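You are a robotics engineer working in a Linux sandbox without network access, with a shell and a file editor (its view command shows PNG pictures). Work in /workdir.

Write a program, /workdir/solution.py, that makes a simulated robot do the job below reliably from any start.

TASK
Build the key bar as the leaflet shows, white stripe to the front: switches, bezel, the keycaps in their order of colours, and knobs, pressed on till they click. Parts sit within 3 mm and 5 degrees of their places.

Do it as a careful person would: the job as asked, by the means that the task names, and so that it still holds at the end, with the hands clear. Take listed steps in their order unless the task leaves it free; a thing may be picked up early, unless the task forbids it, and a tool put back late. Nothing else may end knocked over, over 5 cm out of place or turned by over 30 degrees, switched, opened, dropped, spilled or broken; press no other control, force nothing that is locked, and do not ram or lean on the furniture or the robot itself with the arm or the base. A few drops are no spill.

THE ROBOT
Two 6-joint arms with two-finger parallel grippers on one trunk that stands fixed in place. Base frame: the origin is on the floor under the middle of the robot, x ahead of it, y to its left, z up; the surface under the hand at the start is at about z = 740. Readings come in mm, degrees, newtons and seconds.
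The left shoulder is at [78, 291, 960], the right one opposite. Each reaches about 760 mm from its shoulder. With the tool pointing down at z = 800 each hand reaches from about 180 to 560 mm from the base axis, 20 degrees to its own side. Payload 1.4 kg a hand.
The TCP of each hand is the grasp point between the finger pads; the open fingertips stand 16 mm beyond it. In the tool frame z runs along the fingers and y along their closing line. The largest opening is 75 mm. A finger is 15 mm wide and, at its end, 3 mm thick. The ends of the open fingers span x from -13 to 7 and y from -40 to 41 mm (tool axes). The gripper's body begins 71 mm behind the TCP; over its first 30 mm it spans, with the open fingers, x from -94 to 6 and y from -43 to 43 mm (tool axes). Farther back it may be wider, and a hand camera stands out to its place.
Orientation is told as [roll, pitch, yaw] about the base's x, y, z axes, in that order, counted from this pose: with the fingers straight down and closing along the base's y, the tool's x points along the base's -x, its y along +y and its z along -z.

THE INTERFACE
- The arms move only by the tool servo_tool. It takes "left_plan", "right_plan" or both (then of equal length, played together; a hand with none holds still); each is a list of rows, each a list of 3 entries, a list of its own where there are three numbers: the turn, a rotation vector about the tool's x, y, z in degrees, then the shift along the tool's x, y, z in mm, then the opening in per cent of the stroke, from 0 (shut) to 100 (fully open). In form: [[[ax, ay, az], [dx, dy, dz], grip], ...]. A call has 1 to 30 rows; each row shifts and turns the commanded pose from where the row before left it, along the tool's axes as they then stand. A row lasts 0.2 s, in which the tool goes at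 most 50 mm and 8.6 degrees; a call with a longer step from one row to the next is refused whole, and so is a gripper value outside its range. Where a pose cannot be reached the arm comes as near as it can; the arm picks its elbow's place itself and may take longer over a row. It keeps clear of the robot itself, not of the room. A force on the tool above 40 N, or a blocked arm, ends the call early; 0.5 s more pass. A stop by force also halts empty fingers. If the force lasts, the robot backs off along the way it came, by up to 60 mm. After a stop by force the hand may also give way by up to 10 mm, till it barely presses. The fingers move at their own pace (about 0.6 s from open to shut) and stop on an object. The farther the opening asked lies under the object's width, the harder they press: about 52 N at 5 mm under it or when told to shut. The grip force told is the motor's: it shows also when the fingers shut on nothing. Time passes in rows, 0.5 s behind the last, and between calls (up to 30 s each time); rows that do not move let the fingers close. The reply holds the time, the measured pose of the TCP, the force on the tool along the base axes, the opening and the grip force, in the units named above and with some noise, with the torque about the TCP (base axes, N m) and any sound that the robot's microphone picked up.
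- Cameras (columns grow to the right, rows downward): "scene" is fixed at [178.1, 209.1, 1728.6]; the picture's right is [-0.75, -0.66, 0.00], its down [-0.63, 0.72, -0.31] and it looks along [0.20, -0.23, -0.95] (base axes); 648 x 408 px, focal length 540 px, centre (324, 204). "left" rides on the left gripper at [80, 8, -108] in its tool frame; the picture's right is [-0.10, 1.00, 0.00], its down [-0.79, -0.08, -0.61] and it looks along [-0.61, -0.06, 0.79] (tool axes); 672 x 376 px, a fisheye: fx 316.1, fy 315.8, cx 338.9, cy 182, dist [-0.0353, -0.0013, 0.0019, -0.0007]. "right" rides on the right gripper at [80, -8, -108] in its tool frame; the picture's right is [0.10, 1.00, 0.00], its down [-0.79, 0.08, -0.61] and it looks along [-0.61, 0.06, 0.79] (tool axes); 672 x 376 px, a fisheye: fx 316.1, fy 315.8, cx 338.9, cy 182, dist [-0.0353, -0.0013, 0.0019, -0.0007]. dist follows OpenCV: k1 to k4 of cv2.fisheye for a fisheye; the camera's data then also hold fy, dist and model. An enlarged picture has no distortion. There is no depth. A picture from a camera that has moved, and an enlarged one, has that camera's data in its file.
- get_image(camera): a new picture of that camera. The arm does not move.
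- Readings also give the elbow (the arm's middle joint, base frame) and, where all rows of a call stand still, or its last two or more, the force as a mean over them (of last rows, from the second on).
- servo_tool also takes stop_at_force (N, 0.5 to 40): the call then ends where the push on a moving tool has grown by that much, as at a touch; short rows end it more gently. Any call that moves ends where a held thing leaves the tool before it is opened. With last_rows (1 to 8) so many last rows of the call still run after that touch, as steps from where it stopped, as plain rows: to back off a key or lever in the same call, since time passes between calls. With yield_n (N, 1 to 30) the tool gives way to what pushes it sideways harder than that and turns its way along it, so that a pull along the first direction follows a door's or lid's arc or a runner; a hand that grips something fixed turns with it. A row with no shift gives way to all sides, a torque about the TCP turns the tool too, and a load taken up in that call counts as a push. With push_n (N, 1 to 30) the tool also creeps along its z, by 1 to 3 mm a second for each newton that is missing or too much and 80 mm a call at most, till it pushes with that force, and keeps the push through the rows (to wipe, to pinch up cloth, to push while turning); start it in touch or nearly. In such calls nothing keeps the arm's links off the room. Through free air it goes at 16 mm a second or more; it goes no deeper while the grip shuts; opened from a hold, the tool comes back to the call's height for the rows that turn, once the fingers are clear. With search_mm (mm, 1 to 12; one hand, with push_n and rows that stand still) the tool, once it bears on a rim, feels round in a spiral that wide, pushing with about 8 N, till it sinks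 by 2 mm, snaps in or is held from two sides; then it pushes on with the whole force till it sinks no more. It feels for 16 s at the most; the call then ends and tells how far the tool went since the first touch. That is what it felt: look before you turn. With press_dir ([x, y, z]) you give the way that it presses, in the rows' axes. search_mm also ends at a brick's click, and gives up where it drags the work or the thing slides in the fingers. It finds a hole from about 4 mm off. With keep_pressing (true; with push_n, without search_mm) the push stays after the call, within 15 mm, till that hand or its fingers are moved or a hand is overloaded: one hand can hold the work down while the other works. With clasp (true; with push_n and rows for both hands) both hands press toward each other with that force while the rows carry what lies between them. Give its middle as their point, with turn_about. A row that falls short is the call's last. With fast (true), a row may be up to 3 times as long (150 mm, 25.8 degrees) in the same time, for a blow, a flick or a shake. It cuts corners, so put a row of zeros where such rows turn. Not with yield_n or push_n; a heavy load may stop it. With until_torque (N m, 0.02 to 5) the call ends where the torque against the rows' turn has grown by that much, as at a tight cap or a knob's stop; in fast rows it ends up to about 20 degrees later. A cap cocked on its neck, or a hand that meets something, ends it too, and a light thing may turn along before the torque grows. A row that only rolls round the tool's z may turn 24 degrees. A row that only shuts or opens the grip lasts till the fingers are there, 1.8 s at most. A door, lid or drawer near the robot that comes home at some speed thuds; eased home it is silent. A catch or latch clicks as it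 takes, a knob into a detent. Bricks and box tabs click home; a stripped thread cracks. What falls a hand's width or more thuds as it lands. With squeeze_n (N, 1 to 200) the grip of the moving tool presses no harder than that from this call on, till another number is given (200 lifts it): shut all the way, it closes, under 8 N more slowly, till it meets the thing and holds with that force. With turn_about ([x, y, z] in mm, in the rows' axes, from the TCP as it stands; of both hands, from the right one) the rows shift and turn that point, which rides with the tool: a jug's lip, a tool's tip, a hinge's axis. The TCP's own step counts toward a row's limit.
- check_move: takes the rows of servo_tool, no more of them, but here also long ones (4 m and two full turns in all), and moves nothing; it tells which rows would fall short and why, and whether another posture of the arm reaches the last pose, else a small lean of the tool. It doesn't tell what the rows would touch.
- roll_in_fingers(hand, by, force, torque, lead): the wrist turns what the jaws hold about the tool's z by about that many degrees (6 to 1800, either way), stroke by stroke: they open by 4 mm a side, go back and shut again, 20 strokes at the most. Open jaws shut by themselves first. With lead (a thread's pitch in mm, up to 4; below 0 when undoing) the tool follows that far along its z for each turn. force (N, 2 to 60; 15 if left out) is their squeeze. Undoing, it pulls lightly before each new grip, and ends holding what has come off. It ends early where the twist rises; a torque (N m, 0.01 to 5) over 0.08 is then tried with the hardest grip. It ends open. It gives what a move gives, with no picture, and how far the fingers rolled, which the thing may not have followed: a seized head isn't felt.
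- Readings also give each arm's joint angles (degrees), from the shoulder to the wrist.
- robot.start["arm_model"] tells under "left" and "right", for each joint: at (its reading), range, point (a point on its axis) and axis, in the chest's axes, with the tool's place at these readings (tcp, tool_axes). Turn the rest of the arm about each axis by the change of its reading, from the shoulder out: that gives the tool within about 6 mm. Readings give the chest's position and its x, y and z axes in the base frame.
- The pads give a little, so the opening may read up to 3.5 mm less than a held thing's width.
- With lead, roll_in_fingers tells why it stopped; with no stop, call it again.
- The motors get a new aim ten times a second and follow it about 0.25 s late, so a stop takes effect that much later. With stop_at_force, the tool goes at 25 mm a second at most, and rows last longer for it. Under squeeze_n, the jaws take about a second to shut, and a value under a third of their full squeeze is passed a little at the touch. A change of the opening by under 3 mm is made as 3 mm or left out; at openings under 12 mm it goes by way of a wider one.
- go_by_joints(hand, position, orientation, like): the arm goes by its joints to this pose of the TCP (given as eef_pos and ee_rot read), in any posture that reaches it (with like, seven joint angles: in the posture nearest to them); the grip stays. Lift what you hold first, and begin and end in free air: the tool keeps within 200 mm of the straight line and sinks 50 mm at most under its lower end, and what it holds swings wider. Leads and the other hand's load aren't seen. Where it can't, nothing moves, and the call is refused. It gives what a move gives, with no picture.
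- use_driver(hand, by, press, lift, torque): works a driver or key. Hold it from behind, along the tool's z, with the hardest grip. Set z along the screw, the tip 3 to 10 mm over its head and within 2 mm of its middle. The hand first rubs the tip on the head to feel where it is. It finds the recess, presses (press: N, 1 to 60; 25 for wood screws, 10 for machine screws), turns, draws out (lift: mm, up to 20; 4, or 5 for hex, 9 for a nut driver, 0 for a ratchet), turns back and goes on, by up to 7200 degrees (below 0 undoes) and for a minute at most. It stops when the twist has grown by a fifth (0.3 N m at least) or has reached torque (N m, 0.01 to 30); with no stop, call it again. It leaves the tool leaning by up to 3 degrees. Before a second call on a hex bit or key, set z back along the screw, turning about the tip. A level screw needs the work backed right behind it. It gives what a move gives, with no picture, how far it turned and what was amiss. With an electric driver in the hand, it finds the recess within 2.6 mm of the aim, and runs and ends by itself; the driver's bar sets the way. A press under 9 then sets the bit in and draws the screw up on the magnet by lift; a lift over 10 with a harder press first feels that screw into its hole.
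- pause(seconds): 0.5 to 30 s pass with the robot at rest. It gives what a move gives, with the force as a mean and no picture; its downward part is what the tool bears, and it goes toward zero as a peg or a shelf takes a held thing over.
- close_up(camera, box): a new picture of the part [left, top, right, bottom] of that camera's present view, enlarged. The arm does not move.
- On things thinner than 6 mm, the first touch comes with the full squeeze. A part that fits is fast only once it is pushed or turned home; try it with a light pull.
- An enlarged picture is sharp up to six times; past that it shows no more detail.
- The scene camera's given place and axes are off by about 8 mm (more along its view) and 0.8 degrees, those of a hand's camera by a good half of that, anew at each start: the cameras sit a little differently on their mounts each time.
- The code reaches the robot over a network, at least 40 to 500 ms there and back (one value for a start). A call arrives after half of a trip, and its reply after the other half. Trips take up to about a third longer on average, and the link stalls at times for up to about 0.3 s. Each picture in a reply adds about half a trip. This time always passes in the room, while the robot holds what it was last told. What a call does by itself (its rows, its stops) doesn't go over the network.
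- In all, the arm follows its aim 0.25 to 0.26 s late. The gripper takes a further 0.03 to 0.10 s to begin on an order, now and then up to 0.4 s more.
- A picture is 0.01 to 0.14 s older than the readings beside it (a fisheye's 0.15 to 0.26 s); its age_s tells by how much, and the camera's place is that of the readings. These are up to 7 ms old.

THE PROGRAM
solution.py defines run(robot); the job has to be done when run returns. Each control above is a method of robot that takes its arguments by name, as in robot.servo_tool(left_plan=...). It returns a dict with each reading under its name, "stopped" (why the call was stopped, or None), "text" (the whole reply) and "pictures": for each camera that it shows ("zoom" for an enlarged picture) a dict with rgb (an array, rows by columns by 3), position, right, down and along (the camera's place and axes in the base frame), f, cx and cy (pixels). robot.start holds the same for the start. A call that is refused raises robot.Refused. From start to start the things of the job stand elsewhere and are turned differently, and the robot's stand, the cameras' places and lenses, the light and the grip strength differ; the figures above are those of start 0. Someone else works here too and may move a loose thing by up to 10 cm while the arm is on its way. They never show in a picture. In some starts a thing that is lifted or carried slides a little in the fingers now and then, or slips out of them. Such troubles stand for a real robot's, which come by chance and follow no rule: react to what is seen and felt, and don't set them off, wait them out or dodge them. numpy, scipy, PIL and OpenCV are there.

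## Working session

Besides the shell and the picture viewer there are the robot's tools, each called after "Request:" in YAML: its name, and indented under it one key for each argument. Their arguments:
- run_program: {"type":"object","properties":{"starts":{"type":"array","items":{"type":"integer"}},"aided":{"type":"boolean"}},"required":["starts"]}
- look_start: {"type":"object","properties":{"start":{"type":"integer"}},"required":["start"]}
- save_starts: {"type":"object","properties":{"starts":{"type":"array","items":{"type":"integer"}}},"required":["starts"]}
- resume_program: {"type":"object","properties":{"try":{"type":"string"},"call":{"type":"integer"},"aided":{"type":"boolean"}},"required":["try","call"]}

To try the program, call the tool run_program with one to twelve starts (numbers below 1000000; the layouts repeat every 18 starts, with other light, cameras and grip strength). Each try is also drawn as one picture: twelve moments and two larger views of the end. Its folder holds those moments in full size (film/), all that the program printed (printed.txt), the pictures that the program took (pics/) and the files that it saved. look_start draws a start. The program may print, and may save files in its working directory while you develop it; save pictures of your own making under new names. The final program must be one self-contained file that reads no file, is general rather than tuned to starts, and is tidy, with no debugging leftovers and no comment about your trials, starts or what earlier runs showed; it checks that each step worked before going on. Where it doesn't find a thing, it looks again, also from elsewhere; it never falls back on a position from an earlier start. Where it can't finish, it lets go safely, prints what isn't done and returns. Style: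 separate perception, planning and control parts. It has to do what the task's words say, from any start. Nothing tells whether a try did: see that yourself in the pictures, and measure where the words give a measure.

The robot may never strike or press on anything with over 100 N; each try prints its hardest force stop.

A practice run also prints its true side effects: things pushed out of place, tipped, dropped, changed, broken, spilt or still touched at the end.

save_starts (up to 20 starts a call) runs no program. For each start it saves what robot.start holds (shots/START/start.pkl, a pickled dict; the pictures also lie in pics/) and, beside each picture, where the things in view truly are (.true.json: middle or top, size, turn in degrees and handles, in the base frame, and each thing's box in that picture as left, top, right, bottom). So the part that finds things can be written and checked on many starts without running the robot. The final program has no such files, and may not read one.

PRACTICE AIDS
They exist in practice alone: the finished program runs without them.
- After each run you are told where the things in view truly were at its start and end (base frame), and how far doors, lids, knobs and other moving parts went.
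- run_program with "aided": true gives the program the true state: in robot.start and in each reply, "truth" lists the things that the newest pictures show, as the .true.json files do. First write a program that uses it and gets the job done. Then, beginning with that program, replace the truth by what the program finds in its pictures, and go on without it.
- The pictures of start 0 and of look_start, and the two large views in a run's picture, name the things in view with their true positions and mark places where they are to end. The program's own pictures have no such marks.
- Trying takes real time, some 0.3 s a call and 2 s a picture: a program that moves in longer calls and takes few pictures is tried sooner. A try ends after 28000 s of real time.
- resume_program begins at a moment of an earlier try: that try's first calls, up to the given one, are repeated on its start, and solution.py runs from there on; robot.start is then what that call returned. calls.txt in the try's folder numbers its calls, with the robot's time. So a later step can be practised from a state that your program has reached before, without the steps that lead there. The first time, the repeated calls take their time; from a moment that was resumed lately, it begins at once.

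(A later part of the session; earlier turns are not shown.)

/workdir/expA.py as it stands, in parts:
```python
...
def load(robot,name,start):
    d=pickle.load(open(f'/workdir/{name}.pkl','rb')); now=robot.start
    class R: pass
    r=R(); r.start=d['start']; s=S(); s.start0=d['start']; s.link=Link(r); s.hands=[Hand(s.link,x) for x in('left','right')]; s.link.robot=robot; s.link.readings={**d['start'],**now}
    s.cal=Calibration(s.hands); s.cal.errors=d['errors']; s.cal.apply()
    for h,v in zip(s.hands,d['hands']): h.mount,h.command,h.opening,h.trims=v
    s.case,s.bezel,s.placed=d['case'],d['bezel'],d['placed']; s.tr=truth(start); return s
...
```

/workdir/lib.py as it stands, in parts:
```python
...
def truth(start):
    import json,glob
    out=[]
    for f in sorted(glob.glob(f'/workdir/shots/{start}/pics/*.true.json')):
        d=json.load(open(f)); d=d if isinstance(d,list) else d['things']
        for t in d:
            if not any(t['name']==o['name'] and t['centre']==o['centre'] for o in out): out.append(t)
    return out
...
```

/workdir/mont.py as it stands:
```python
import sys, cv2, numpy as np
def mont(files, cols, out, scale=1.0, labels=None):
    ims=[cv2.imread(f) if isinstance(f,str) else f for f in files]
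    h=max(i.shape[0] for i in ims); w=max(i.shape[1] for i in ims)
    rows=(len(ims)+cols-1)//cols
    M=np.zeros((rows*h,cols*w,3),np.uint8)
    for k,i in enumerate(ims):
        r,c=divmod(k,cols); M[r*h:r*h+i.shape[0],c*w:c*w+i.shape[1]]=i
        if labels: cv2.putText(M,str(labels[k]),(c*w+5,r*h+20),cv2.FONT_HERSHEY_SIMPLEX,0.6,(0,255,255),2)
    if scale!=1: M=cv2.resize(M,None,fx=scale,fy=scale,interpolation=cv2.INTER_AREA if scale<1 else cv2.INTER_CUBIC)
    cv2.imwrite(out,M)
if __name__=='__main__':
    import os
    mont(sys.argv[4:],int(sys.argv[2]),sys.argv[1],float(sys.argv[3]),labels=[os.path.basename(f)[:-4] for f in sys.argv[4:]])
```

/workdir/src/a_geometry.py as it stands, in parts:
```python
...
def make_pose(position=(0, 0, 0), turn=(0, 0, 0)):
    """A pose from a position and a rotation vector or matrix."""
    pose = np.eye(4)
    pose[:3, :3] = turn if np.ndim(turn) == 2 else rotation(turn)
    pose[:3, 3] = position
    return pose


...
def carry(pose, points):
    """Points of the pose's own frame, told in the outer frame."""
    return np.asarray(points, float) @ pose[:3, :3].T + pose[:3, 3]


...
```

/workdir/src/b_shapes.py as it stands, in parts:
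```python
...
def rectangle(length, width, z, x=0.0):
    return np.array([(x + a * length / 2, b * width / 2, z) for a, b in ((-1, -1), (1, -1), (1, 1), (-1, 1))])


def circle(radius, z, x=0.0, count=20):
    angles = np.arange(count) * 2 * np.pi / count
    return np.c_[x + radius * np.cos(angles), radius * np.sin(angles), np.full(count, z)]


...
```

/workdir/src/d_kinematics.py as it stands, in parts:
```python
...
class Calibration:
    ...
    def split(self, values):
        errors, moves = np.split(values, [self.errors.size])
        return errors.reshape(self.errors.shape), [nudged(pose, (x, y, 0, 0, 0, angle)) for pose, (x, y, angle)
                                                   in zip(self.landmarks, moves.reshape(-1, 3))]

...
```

```bash
cd /workdir && cat lib.py expA.py && cat solution.py
```

```text
import pickle, sys, time
for _f in sorted(f[:-3] for f in __import__('os').listdir('/workdir/src') if f.endswith('.py')):
    exec(compile(open(f'/workdir/src/{_f}.py').read(),_f,'exec'))
np.set_printoptions(precision=2,suppress=True,linewidth=170)
_log=None
def log(*a):
    global _log
    if _log is None: _log=open('log.txt','a')
    print(*a,file=_log,flush=True)
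def draw(pic,items,k=1,bl=()):
    im=cv2.resize(pic.rgb[...,::-1],None,fx=k,fy=k,interpolation=cv2.INTER_CUBIC)
    for shape,pose in items:
        e=visible_edges(pic,shape,pose,bl,most=250)
        if not len(e): continue
        for p in e.in_picture(pic,pose)[0]*k: cv2.circle(im,(int(p[0]*16-8),int(p[1]*16-8)),14,(255,0,255),-1,cv2.LINE_AA,4)
    return im
def show(name,pic,items=(),bl=()): cv2.imwrite(name+'.png',draw(pic,items,bl=bl))
def P(T): return f'{T[:3,3]} yaw {heading(T):.1f} up {np.degrees(T[:2,2]*np.sign(T[2,2]))}'
def extra(r): return [l for l in r['text'].split('\n') if l and not l.startswith(('left_','right_','chest','time_s','left joints allow','right joints allow'))]
def down(p,yaw,tilt=0): return make_pose(p,(0,0,yaw))@POINTING_DOWN@turn(y=-tilt)
def keep(name,p,**k): pickle.dump(dict(rgb=p.rgb,f=p.focal,c=p.centre,dist=p.distortion,pose=p.pose,**k),open(name+'.pkl','wb'))
def back(name):
    d=pickle.load(open(name+'.pkl','rb')); T=d['pose']
    p=Picture(dict(rgb=d['rgb'],f=d['f'][0],fy=d['f'][1],cx=d['c'][0],cy=d['c'][1],dist=d['dist'],position=T[:3,3],right=T[:3,0],down=T[:3,1],along=T[:3,2])); p.d=d; return p
def truth(start):
    import json,glob
    out=[]
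    for f in sorted(glob.glob(f'/workdir/shots/{start}/pics/*.true.json')):
        d=json.load(open(f)); d=d if isinstance(d,list) else d['things']
        for t in d:
            if not any(t['name']==o['name'] and t['centre']==o['centre'] for o in out): out.append(t)
    return out
def true_pose(t):
    z=dict(case=760,bezel=753,switch=752,keycap=740,knob=740)[t['name'].split()[-1]]
    return make_pose((*t['centre'][:2],z),(0,0,t['yaw']))

_call=Link.call
def _logged(self,name,**a):
    r=_call(self,name,**a)
    if name=='servo_tool':
        side='left' if 'left_plan' in a else 'right'
        log(f"  {r['time_s']:.1f} {side[0]} n{len(a[side+'_plan'])}",np.array(r[side+'_eef_pos']),'F',np.array(r.get(side+'_mean force',r[side+'_force'])).round(0),'w',r[side+'_gripper_width'],extra(r) or '')
    return r
Link.call=_logged
import os
CS=case_shape(); BZ=bezel_shape(); SW=switch_shape(); SWH=switch_shape(True)
def around(hand,r,az,z,tilt,roll=0):
    s=1 if hand.side=='left' else -1; a=-s*az
    return down(hand.arm.base*(1,1,0)+(r*np.cos(np.radians(a)),r*np.sin(np.radians(a)),z),a+roll*s,tilt)
def level(T,z): return make_pose((*T[:2,3],z),(0,0,heading(T)))
class S: pass
def setup(robot,start):
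    s=S(); s.link=link=Link(robot); s.hands=hands=[Hand(link,x) for x in('left','right')]; s.cal=cal=Calibration(hands)
    for h in hands:
        f=search_shape(h.look(h.pose[:3,3],125),gripper_shape(h.width),h.pose,[8,8,8,.5,.5,.5],radius=10); log('calib',difference(h.pose,f.pose),f.support); h.mount=inverse(f.pose)@h.pose@h.mount
        h.opening=0; h.travel(around(h,240,-15,960,0))
    s.tr=tr=truth(start); marks=[(CS,[true_pose(t) for t in tr if 'case' in t['name']][0]),(BZ,[true_pose(t) for t in tr if 'bezel' in t['name']][0])]
    for m in marks: cal.add_landmark(m[1])
    for h in hands:
        for i,a in enumerate([(260,15,1000,0),(440,-5,965,10),(450,24,955,10),(360,42,965,0,-20)]):
            h.travel(around(h,*a),860)
            for k,(sh,G) in enumerate(marks):
                if h.sees(carry(G,rectangle(180,30,0))).sum()<3 or norm(h.pose[:3,3]-G[:3,3])>520: continue
                p=h.look(G[:3,3],290); f=search_shape(p,sh,G,[25,25,10,3,3,4],h.blockers,radius=28,turns=(-5,0,5),count=4)
                f=fit_shape(p,sh,f.pose,[10,10,10,3,3,4],h.blockers)
                log('fit',h.side,i,k,difference(G,f.pose),round(f.support,2))
                if f.support>(0.9,0.74)[k]: cal.add_sighting(h,k,f)
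        h.travel(around(h,240,-15,960,0),900)
    t=time.time(); cal.solve(); log('cal',cal.errors,time.time()-t,[difference(m[1],l) for m,l in zip(marks,cal.landmarks)])
    s.case,s.bezel=cal.landmarks; s.placed=[]
    return s
def save(s,name):
    pickle.dump(dict(errors=s.cal.errors,hands=[(h.mount,h.command,h.opening,h.trims) for h in s.hands],case=s.case,bezel=s.bezel,placed=s.placed,start=s.link.robot.start if not hasattr(s,'start0') else s.start0,t=s.link.readings['time_s']),open(f'/workdir/{name}.pkl','wb')); log('SAVED',name,s.link.readings['time_s'])
def load(robot,name,start):
    d=pickle.load(open(f'/workdir/{name}.pkl','rb')); now=robot.start
    class R: pass
    r=R(); r.start=d['start']; s=S(); s.start0=d['start']; s.link=Link(r); s.hands=[Hand(s.link,x) for x in('left','right')]; s.link.robot=robot; s.link.readings={**d['start'],**now}
    s.cal=Calibration(s.hands); s.cal.errors=d['errors']; s.cal.apply()
    for h,v in zip(s.hands,d['hands']): h.mount,h.command,h.opening,h.trims=v
    s.case,s.bezel,s.placed=d['case'],d['bezel'],d['placed']; s.tr=truth(start); return s
def tool_for(h,G,tip,sym,prefer=None):
    c=[G@turn(z=a)@shift(z=tip+16)@POINTING_DOWN for a in np.arange(0,360,sym)]
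    return max(c,key=lambda T:min(h.arm.room(T),25)-0.01*abs(h.arm.joints_for(T)[5]))
N=[0]
def shot(tag,p,items,bl): N[0]+=1; show(f'{N[0]:03d}_{tag}',p,items,bl)
def pick(s,h,sh,G,tip,sym,width,opening,squeeze,size=55,centre=4,tol=(2,2,1.4)):
    T=tool_for(h,G,tip,sym); h.opening=opening; h.travel(shift(z=30)@T,850); z=G[2,3]
    p=h.look(G[:3,3]+centre*UP,size+15); f=search_shape(p,sh,G,[10,10,.7,.5,.5,5],h.blockers,radius=10,turns=(-8,0,8)); shot('find',p,[(sh,f.pose)],h.blockers); log('found',difference(G,f.pose),f.support)
    grip=inverse(G)@T; G=level(f.pose,f.pose[2,3])
    for i in range(6):
        h.lower(G@grip,False)
        p=h.look(G[:3,3]+centre*UP,size); f=fit_shape(p,sh,G,[2,2,.5,.5,.5,2],h.blockers); shot('at',p,[(sh,f.pose)],h.blockers)
        e=difference(f.pose@grip,h.pose); log('  pick err',e,'read',difference(G@grip,h.pose)[:3],round(f.support,2),h.trims[False]); G=level(f.pose,f.pose[2,3])
        if (np.abs(e[:3])<tol).all(): break
    h.set_opening(0,squeeze_n=squeeze); log('width',h.width); held=inverse(h.pose)@f.pose
    if sh is SW: sh=SWH
    if abs(h.width-width)>2.5: raise Setback('width')
    h.rise(50)
    held[1,3]=0
    p=h.look(h.pose[:3,3]+(0,0,-12),size); f=search_shape(p,sh,h.pose@held,[.25,.25,.25,1.5,1.5,2],h.blockers,radius=2); keep(f'held{N[0]}',p,tool=h.pose,held=held,width=h.width); shot('held',p,[(sh,f.pose)],h.blockers)
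    log('held',difference(h.pose@held,f.pose),f.support,f.spread)
    return inverse(h.pose)@f.pose
def bar(s):
    b=Shape().add_shape(CS,np.eye(4))
    for k,T in s.placed: b.add_shape(dict(sw=SW,bz=BZ,knob=knob_shape()).get(k) or cap_shape(k),T)
    return b
def both(s,h,sh,held,size,tag):
    B=bar(s); p=h.look(h.pose[:3,3]+(0,0,-16),size)
    g=fit_shape(p,sh,h.pose@held,[.2,.2,.2,1,1,1],h.blockers,reach=0.8)
    if g.support<0.55:
        g=max([fit_shape(p,sh,shift(z=-dz)@h.pose@held,[.3,.3,1.5,1,1,1],h.blockers,reach=1.0) for dz in range(-4,9,2)],key=lambda f:f.support*f.length**.5)
        log('SLID',difference(h.pose@held,g.pose),g.support); held[:]=inverse(h.pose)@g.pose
    f=fit_shape(p,B,s.case,[2,2,1,.7,.7,1],h.blockers+[(sh,g.pose)],reach=3); shot(tag,p,[(sh,g.pose),(B,f.pose)],h.blockers)
    keep(f'{tag}{N[0]}',p,tool=h.pose,held=held,width=h.width,case=f.pose,placed=list(s.placed)); s.case=f.pose; return g,f
def place(s,h,sh,held,seat,sym,inside,size=70,forces=(8,14,20,26,31),slack=2):
    if sh is SW: sh=SWH
    c=[turn(z=a) for a in np.arange(0,360,sym)]
    seat=seat@max(c,key=lambda R:min(h.arm.room(s.case@seat@R@inverse(held)),20)-100*abs((seat@R@inverse(held))[0,1]))
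    h.travel(shift(z=inside+24)@s.case@seat@inverse(held),850)
    B=bar(s); p=h.look(carry(s.case,seat[:3,3]),150); f=search_shape(p,B,s.case,[4,4,2,1,1,2],h.blockers+[(sh,h.pose@held)],radius=6); log('case',difference(s.case,f.pose),f.support); s.case=f.pose
    shot('case',p,[(B,f.pose)],h.blockers); both(s,h,sh,held,size,'hover')
    sn=s.link.snaps
    for i in range(10):
        try: h.lower(s.case@shift(z=inside)@seat@inverse(held),True,point=held[:3,3])
        except Setback: log('STOP')
        rd=difference(s.case@seat,h.pose@held)
        g,f=both(s,h,sh,held,size,'land')
        rel=inverse(f.pose)@g.pose; e=rel[:3,3]-seat[:3,3]; log('LAND',i,e,difference(seat,rel)[3:],'read',rd[:3],round(g.support,2),round(f.support,2),h.trims[True])
        ck=s.link.snaps>sn
        ray=unit(rel[:3,3]-carry(inverse(f.pose),(h.pose@h.mount)[:3,3])); d=e-inside*UP; along=d@ray; log('    across',norm(d-along*ray).__round__(2),'along',along.round(2))
        if ck or norm(d-along*ray)<0.8 and abs(along)<3 or np.abs(e[:2]).max()<0.9 and e[2]<inside+slack: break
    else: raise Setback('no landing')
    for j in range(1):
        ck=ck or h.press(forces,point=held[:3,3])
        g,f=both(s,h,sh,held,size,'pressed'); rel=inverse(f.pose)@g.pose; log('PRESSED',ck,rel[:3,3]-seat[:3,3],difference(seat,rel)[3:],'slip',difference(h.pose@held,g.pose))
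        if ck: break
    h.set_opening(h.width+10); h.rise(40); return ck

def move_case(s,h,goal):
    T=tool_for(h,s.case,-14,180); grip=inverse(s.case)@T
    h.opening=72; h.travel(shift(z=50)@T,850)
    p=h.look(s.case[:3,3],200); f=search_shape(p,CS,s.case,[5,5,1,.7,.7,2],h.blockers,radius=10); log('case',difference(s.case,f.pose),f.support); s.case=f.pose
    h.lower(level(s.case,s.case[2,3])@grip,False); h.set_opening(0,squeeze_n=40); log('w',h.width); h.load=3
    h.travel(shift(z=8)@goal@grip,h.pose[2,3]+30); h.lower(goal@grip,True); h.load=0; h.set_opening(72); h.rise(60)
    p=h.look(goal[:3,3],200); f=search_shape(p,CS,goal,[5,5,1,.7,.7,2],h.blockers,radius=10); log('case',difference(goal,f.pose),f.support); s.case=f.pose
def bezel(s,h):
    G=s.bezel; T=tool_for(h,G,1,180); log('room',h.arm.room(T)); 
PAD=np.array([(x,0,z) for x in np.arange(-30,7.1,1) for z in np.arange(-10,16.1,1) if x>=-4-(16-z)*0.89])
def grip_at(x,angle,tilt,low,high):
    R=POINTING_DOWN@turn(y=-tilt); p=carry(R,PAD); rise=low-p[:,2].min(); mid=p[p[:,2]+rise<high,0].mean()
    return shift(x)@turn(z=angle)@shift(-mid,0,rise)@R
def pick2(s,h,sh,G,grip,width,opening,squeeze,size,aim,tol=(2,2,1.4),turns=(0,),rad=10,tag='',sig=(.8,.8,.8,1.5,1.5,2)):
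    h.opening=opening; h.travel(shift(z=30)@G@grip,850 if h.arm.room(shift(z=850-(G@grip)[2,3])@G@grip)>0 else 800)
    p=h.look(carry(G,aim),size+15); f=search_shape(p,sh,G,[10,10,.7,.5,.5,5],h.blockers,radius=rad,turns=turns); shot('find',p,[(sh,f.pose)],h.blockers); log('found',difference(G,f.pose),f.support)
    G=level(f.pose,f.pose[2,3])
    for i in range(6):
        h.lower(G@grip,False)
        p=h.look(carry(G,aim),size); f=search_shape(p,sh,G,[2,2,.5,.5,.5,2],h.blockers,radius=3); shot('at',p,[(sh,f.pose)],h.blockers)
        e=difference(f.pose@grip,h.pose); ew=(h.pose[:3,3]-(f.pose@grip)[:3,3]); log('  pick err',e,'dz',ew[2].round(1),round(f.support,2),h.trims[False]); G=level(f.pose,f.pose[2,3])
        if norm(ew[:2])<2.5 and abs(ew[2])<tol[2]: break
    h.set_opening(0,squeeze_n=squeeze); log('width',h.width); held=inverse(h.pose)@f.pose
    if abs(h.width-width)>2.5: raise Setback('width')
    h.rise(30)
    held[1,3]=inverse(grip)[1,3]
    p=h.look(carry(h.pose@held,aim),size); f=search_shape(p,sh,h.pose@held,sig,h.blockers,radius=3); shot('held',p,[(sh,f.pose)],h.blockers)
    log('held',difference(h.pose@held,f.pose),f.support,f.spread)
    return inverse(h.pose)@f.pose
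def set_down(s,h,held,goal,height=None):
    T=goal@inverse(held); h.travel(shift(z=24)@T,height or T[2,3]+55); h.lower(T,True); h.set_opening(h.width+10); h.rise(35)
exec(open('/workdir/lib.py').read()); exec(open('/workdir/expA.py').read())
def best(h,G,angles,low,high):
    for tilt in (0,10,20,30,40):
        g=max([grip_at(0,a,tilt,low,high) for a in angles],key=lambda g:min(h.arm.room(G@g),h.arm.room(shift(z=30)@G@g),20)-.01*abs(h.arm.joints_for(G@g)[5]))
        if h.arm.room(shift(z=30)@G@g)>8: return tilt,g
def fetch(s,h,sh,G,angles,low,high,w):
    tilt,g=best(h,G,angles,low,high); log('tilt',tilt)
    held=pick2(s,h,sh,G,g,w,w+13,30,62,(0,0,6),sig=(.25,.25,.25,1,1,1),rad=14,turns=(-6,0,6) if len(angles)==4 else (0,))
    if tilt:
        goal=level(G,740); goal[:2,3]=(464,-169); set_down(s,h,held,goal,800); tilt,g=best(h,goal,angles,low,high)
        held=pick2(s,h,sh,goal,g,w,w+13,30,62,(0,0,6),sig=(.25,.25,.25,1,1,1),rad=14,turns=(-6,0,6) if len(angles)==4 else (0,))
    return held
def run(robot):
    s=load(robot,'st4',0); L,R=s.hands; h=R
    for i,c in list(enumerate(COLOURS))[2:]:
        G=[true_pose(t) for t in s.tr if t['name'].startswith(c)][0]; sh=cap_shape(c)
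        held=fetch(s,h,sh,G,(0,90,180,270),2.5,8,17.5)
        place(s,h,sh,held,shift(SOCKETS[i],0,7),90,1.2,slack=3)
        s.placed.append((c,shift(SOCKETS[i],0,7)))
    save(s,'st5'); sh=knob_shape()
    for i,t in enumerate([t for t in s.tr if 'knob' in t['name']][::-1]):
        held=fetch(s,h,sh,true_pose(t),range(0,360,10),5,15,21.5)
        held=held@turn(z=-heading(held@POINTING_DOWN)) if 0 else held
        x=(held[:3,:3].T@(1,0,0)); held=held@turn(z=np.degrees(np.arctan2(x[1],x[0])))
        try: place(s,h,sh,held,shift(SHAFTS[i],0,7),90,1.5,slack=6)
        except Setback as e: log(e); h.set_opening(35); h.rise(40)
        s.placed.append(('knob',shift(SHAFTS[i],0,7)))
    save(s,'st6')

    out=[]
    for h,yaw in ((R,90),(L,-90)):
        for k,(dx,dy,z,a,tilt) in enumerate([(0,0,830,0,0),(0,-45,815,0,0),(0,45,815,0,0),(-30,0,830,-np.sign(yaw)*60,0),(-30,40,820,-np.sign(yaw)*70,10),(-30,-50,820,-np.sign(yaw)*50,10)]):
            h.opening=75; T=down(s.case[:3,3]*(1,1,0)+(dx,dy,z),yaw+a,tilt)
            if h.arm.room(T)<3: continue
            h.travel(T,850); h.send([[[0,0,0],[0,0,0],100]]*2)
            for size in (110,230): keep(f'bar_{h.side}{k}_{size}',h.look(h.pose[:3,3]*(1,1,0)+(20*(k>2),0,770),size),tool=h.pose,width=h.width,case=s.case)
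        h.travel(around(h,240,-15,960,0),900)
```

View /workdir/start0/pics/000_scene.png

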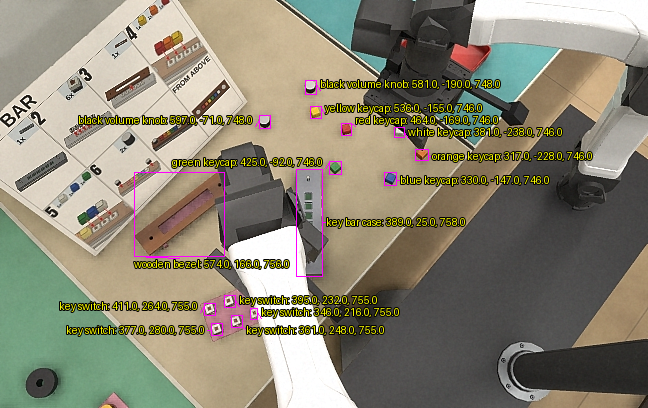

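```bash
cd /workdir && ls view | head -50; ls runs; ls runs/018_start0 | head -40; python3 -c "
exec(open('lib.py').read())
for t in truth(5): print(t)
"; cat t18.py | head -40; ls shots/0 shots/0/pics
```

```text
a.png
b.png
002_start1
003_start4
004_start4
005_start4
006_start1
007_start1
008_start0
009_start0
010_start0
011_start0
012_start0
013_start0
014_start0
015_start0
016_start0
016_start5
016_start9
017_start5
018_start0
018_start9
019_start0
020_start0
021_start0
022_start0
023_start0
024_start0
025_start0
026_start0
027_start0
028_start0
029_start0
030_start0
031_start0
calls.txt
film
film.png
left0.pkl
left0_0.png
left1.pkl
left10_0.png
left13_0.png
left1_1.png
left2.pkl
left2_1.png
left3.pkl
left3_0.png
left3_1.png
left4_0.png
left4_1.png
left5_0.png
left6_0.png
left6_1.png
left7_0.png
left8_0.png
left8_1.png
left9_1.png
log.txt
out.pkl
pics
printed.txt
right0.pkl
right0_0.png
right1.pkl
right10_1.png
right11_0.png
right11_1.png
right12_1.png
right13_1.png
right2.pkl
right2_0.png
right2_1.png
right3.pkl
right3_0.png
{'name': 'key bar case', 'centre': [525.0, 18.0, 758.0], 'size': [204.0, 48.0, 37.0], 'yaw': -107.0, 'tilt': 0, 'foot_top_z': [740.0, 777.0], 'box': [85, 222, 174, 261]}
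{'name': 'wooden bezel', 'centre': [660.0, 197.0, 756.0], 'size': [204.0, 48.0, 6.0], 'yaw': -97.0, 'tilt': 0, 'foot_top_z': [753.0, 759.0], 'box': [264, 275, 284, 292]}
{'name': 'key switch', 'centre': [479.0, 253.0, 755.0], 'size': [16.0, 16.0, 15.0], 'yaw': -91.0, 'tilt': 0, 'foot_top_z': [747.0, 762.0]}
{'name': 'key switch', 'centre': [478.0, 217.0, 755.0], 'size': [16.0, 16.0, 15.0], 'yaw': -91.0, 'tilt': 0, 'foot_top_z': [747.0, 762.0]}
{'name': 'key switch', 'centre': [477.0, 181.0, 755.0], 'size': [16.0, 16.0, 15.0], 'yaw': -91.0, 'tilt': 0, 'foot_top_z': [747.0, 762.0], 'box': [174, 215, 187, 224]}
{'name': 'key switch', 'centre': [517.0, 253.0, 755.0], 'size': [16.0, 16.0, 15.0], 'yaw': -91.0, 'tilt': 0, 'foot_top_z': [747.0, 762.0]}
{'name': 'key switch', 'centre': [516.0, 217.0, 755.0], 'size': [16.0, 16.0, 15.0], 'yaw': -91.0, 'tilt': 0, 'foot_top_z': [747.0, 762.0]}
{'name': 'key switch', 'centre': [512.0, 150.0, 748.0], 'size': [16.0, 16.0, 15.0], 'yaw': 67.0, 'tilt': 78, 'foot_top_z': [739.0, 757.0], 'box': [171, 226, 181, 239]}
{'name': 'red keycap', 'centre': [374.0, -76.0, 746.0], 'size': [18.0, 18.0, 13.0], 'yaw': -100.0, 'tilt': 0, 'foot_top_z': [740.0, 753.0], 'box': [56, 181, 67, 192]}
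{'name': 'orange keycap', 'centre': [588.0, -198.0, 746.0], 'size': [18.0, 18.0, 13.0], 'yaw': -96.0, 'tilt': 0, 'foot_top_z': [740.0, 753.0], 'box': [83, 254, 92, 265]}
{'name': 'yellow keycap', 'centre': [389.0, -27.0, 746.0], 'size': [18.0, 18.0, 13.0], 'yaw': -65.0, 'tilt': 0, 'foot_top_z': [740.0, 753.0], 'box': [73, 183, 84, 197]}
{'name': 'green keycap', 'centre': [396.0, -136.0, 746.0], 'size': [18.0, 18.0, 13.0], 'yaw': -65.0, 'tilt': 0, 'foot_top_z': [740.0, 753.0], 'box': [49, 192, 59, 205]}
{'name': 'blue keycap', 'centre': [494.0, -128.0, 746.0], 'size': [18.0, 18.0, 13.0], 'yaw': -116.0, 'tilt': 0, 'foot_top_z': [740.0, 753.0], 'box': [75, 226, 85, 238]}
{'name': 'white keycap', 'centre': [530.0, -223.0, 746.0], 'size': [18.0, 18.0, 13.0], 'yaw': -134.0, 'tilt': 0, 'foot_top_z': [740.0, 753.0], 'box': [64, 238, 73, 249]}
{'name': 'black volume knob', 'centre': [637.0, -67.0, 748.0], 'size': [22.0, 22.0, 17.0], 'yaw': -94.0, 'tilt': 0, 'foot_top_z': [740.0, 757.0], 'box': [125, 267, 137, 280]}
{'name': 'black volume knob', 'centre': [576.0, -246.0, 748.0], 'size': [22.0, 22.0, 17.0], 'yaw': -66.0, 'tilt': 0, 'foot_top_z': [740.0, 757.0], 'box': [69, 250, 80, 263]}
exec(open('lib.py').read()); exec(open('expA.py').read())
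import glob
B=Shape().add_shape(BZ,np.eye(4))
for c,x in zip(COLOURS,SOCKETS): B.add_shape(cap_shape(c),shift(x,0,6.8))
ims=[]
for n in sorted(glob.glob('runs/031_start0/bar_*[345]_230.pkl'))[::2]:
    p=back(n[:-4]); f=search_shape(p,B,p.d['case'],[8,8,3,1,1,2],[(gripper_shape(75),p.d['tool'])],radius=10)
    X,Z=np.meshgrid(np.arange(-110,110,.2),np.arange(8,-24,-.2)); pts=carry(f.pose,np.dstack([X,0*X-24,Z]))
    im=sample(p.rgb,p.project(pts))[...,::-1].copy()
    for x in range(-100,101,20): cv2.putText(im,str(x),(int((x+110)*5)-8,12),0,.4,(0,255,255))
    for z in range(0,-21,-5): cv2.putText(im,str(z),(0,int((8-z)*5)+4),0,.4,(0,255,255))
    ims.append(im)
cv2.imwrite('view/a.png',np.vstack(ims))
st=pickle.load(open('shots/0/start.pkl','rb')); K=Kinematics(st,'left'); print(K.wrist_centre,K.limits.T)
shots/0:
pics
start.pkl

shots/0/pics:
000_left.json
000_left.png
000_left.true.json
000_right.json
000_right.png
000_right.true.json
000_scene.json
000_scene.png
000_scene.true.json
```

```bash
cd /workdir && cat > t19.py <<'EOF'
exec(open('lib.py').read())
ims=[]
col=dict(red=(0,0,255),orange=(0,140,255),yellow=(0,220,220),green=(0,160,0),blue=(255,80,0),white=(200,200,200),black=(0,0,0),key=(120,60,120),wooden=(30,70,130))
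for s in range(18):
    im=np.full((290,380,3),255,np.uint8); k=0.5
    px=lambda p:(int(190-p[1]*k),int(290-(p[0]-200)*k))
    for y in (300,-300):
        for r in (490,570): cv2.circle(im,px((60,y)),int(r*k),(220,220,220),1)
    for t in truth(s):
        T=make_pose(t['centre'],(0,0,t['yaw'])); c=col.get(t['name'].split()[0],(0,0,0))
        if 'case' in t['name']: c=(90,90,90)
        pts=np.array([px(p) for p in carry(T,rectangle(t['size'][0],t['size'][1],0))])
        cv2.fillPoly(im,[pts],c)
        if 'case' in t['name']: cv2.line(im,tuple(pts[0]),tuple(pts[1]),(0,255,0),2)
    cv2.putText(im,str(s),(5,20),0,.7,(0,0,0),2); cv2.rectangle(im,(0,0),(379,289),(0,0,0)); ims.append(im)
ims+= [ims[0]*0+255]*2
cv2.imwrite('view/a.png',np.vstack([np.hstack(ims[i:i+4]) for i in range(0,20,4)]))
EOF
python3 t19.py
```

```text
(no output)
```

View /workdir/view/a.png

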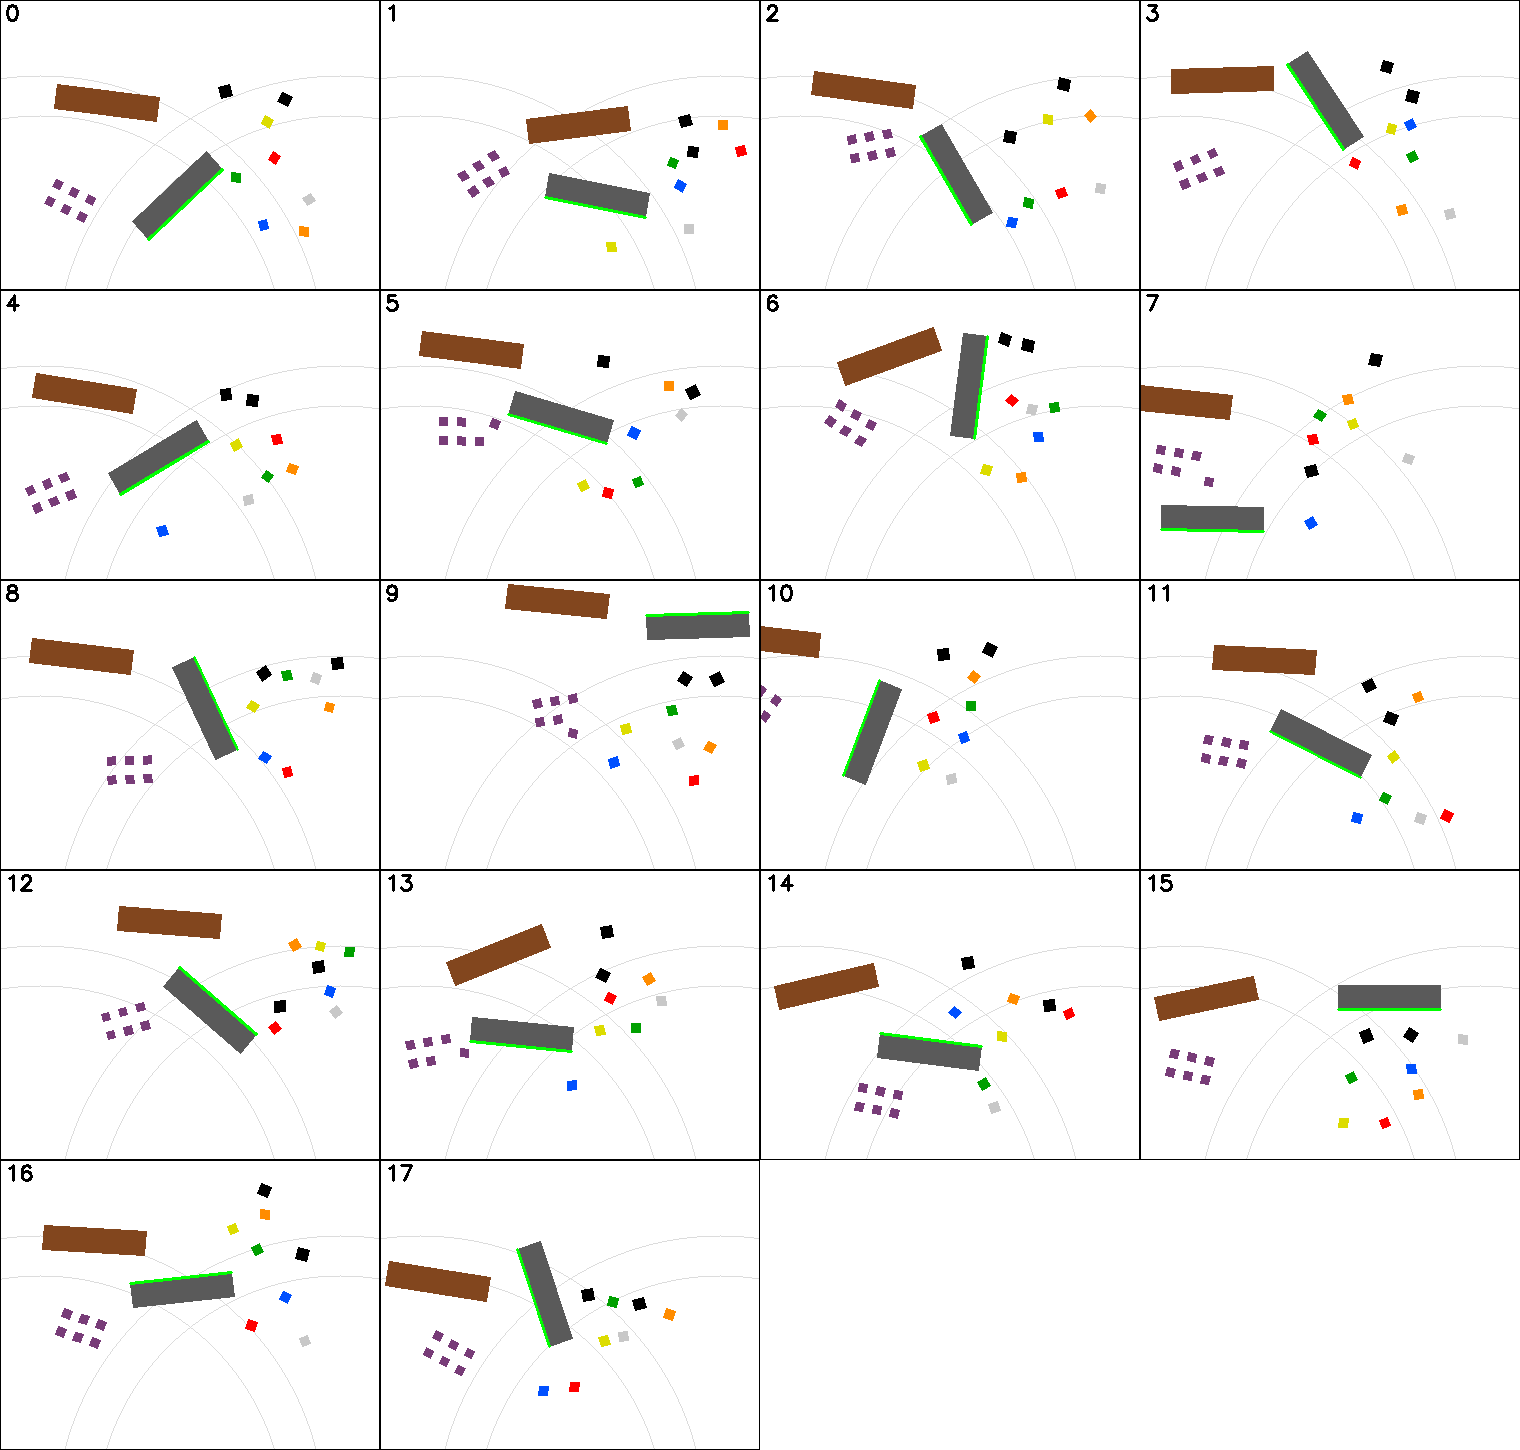

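```bash
cd /workdir && ls runs/017_start5/*.pkl runs/018_start9/*.pkl | xargs -n1 basename | tr '\n' ' '; grep -l TopView t*.py; cat $(grep -l TopView t*.py | tail -1); python3 -c "
import pickle
d=pickle.load(open('runs/018_start9/left1.pkl','rb')); print(d.keys())"
```

```text
left0.pkl left1.pkl left2.pkl left3.pkl out.pkl right0.pkl right1.pkl right2.pkl right3.pkl left0.pkl left1.pkl left2.pkl left3.pkl out.pkl right0.pkl right1.pkl right2.pkl right3.pkl t14.py
exec(open('lib.py').read())
from mont import mont
import glob
COL=dict(mat=(120,170,190),red=(0,0,255),orange=(0,140,255),yellow=(0,255,255),green=(0,160,0),blue=(255,0,0),brown=(20,60,130),pink=(200,130,255),grey=(120,120,120),mint=(150,220,150),teal=(180,180,0),dark=(30,30,30),white=(255,255,255))
def paint(v):
    im=np.zeros(GRID.shape,np.uint8); im[:]=(70,0,70)
    for k,m in v.masks.items(): im[m]=COL[k]
    return im
def rect(im,p,c): cv2.polylines(im,[np.array(cells_of(carry(p.pose,rectangle(*p.size,0))))[::-1].T.astype(np.int32)],True,c,1)
if __name__=='__main__':
  ims=[];lab=[]
  for d,n in [('017_start5','left0'),('017_start5','left2'),('017_start5','right1'),('017_start5','right3'),('018_start9','left1'),('018_start9','left2'),('018_start9','right1'),('018_start0','right0')]:
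    p=back(f'runs/{d}/{n}'); t=time.time(); v=TopView(p,[(gripper_shape(p.d['width']),p.d['tool'])]); t=time.time()-t; im=paint(v)
    for q in v.bars('grey'): rect(im,q,(0,255,0))
    for q in v.bars('brown'): rect(im,q,(0,255,255))
    for q in v.trays(): rect(im,q,(255,0,0))
    im[v.paper()&(np.indices(v.seen.shape).sum(0)%6==0)]=(0,0,255)
    s,x,k=v.front_edge(); print(d,n,round(t,2),round(s,3),x,round(k,3)); a=np.array(cells_of([[x-500*k,-500],[x+500*k,500]]))[::-1].T; cv2.line(im,tuple(a[0].tolist()),tuple(a[1].tolist()),(0,0,255))
    ims.append(im[::-1,::-1].copy()); lab.append(d+n)
  mont(ims,2,'view/a.png',0.8,lab)
dict_keys(['rgb', 'f', 'c', 'dist', 'pose', 'tool', 'width'])
```

```bash
cd /workdir && python3 t14.py
```

```text
017_start5 left0 0.41 0.197 344.0 -0.052
017_start5 left2 0.38 0.059 348.5 -0.061
017_start5 right1 0.36 0.0 437.0 -0.079
017_start5 right3 0.3 0.088 335.0 -0.044
018_start9 left1 0.28 0.0 449.0 -0.026
018_start9 left2 0.3 0.098 365.0 0.026
018_start9 right1 0.24 0.0 447.5 -0.044
018_start0 right0 0.26 0.154 269.0 0.07
```

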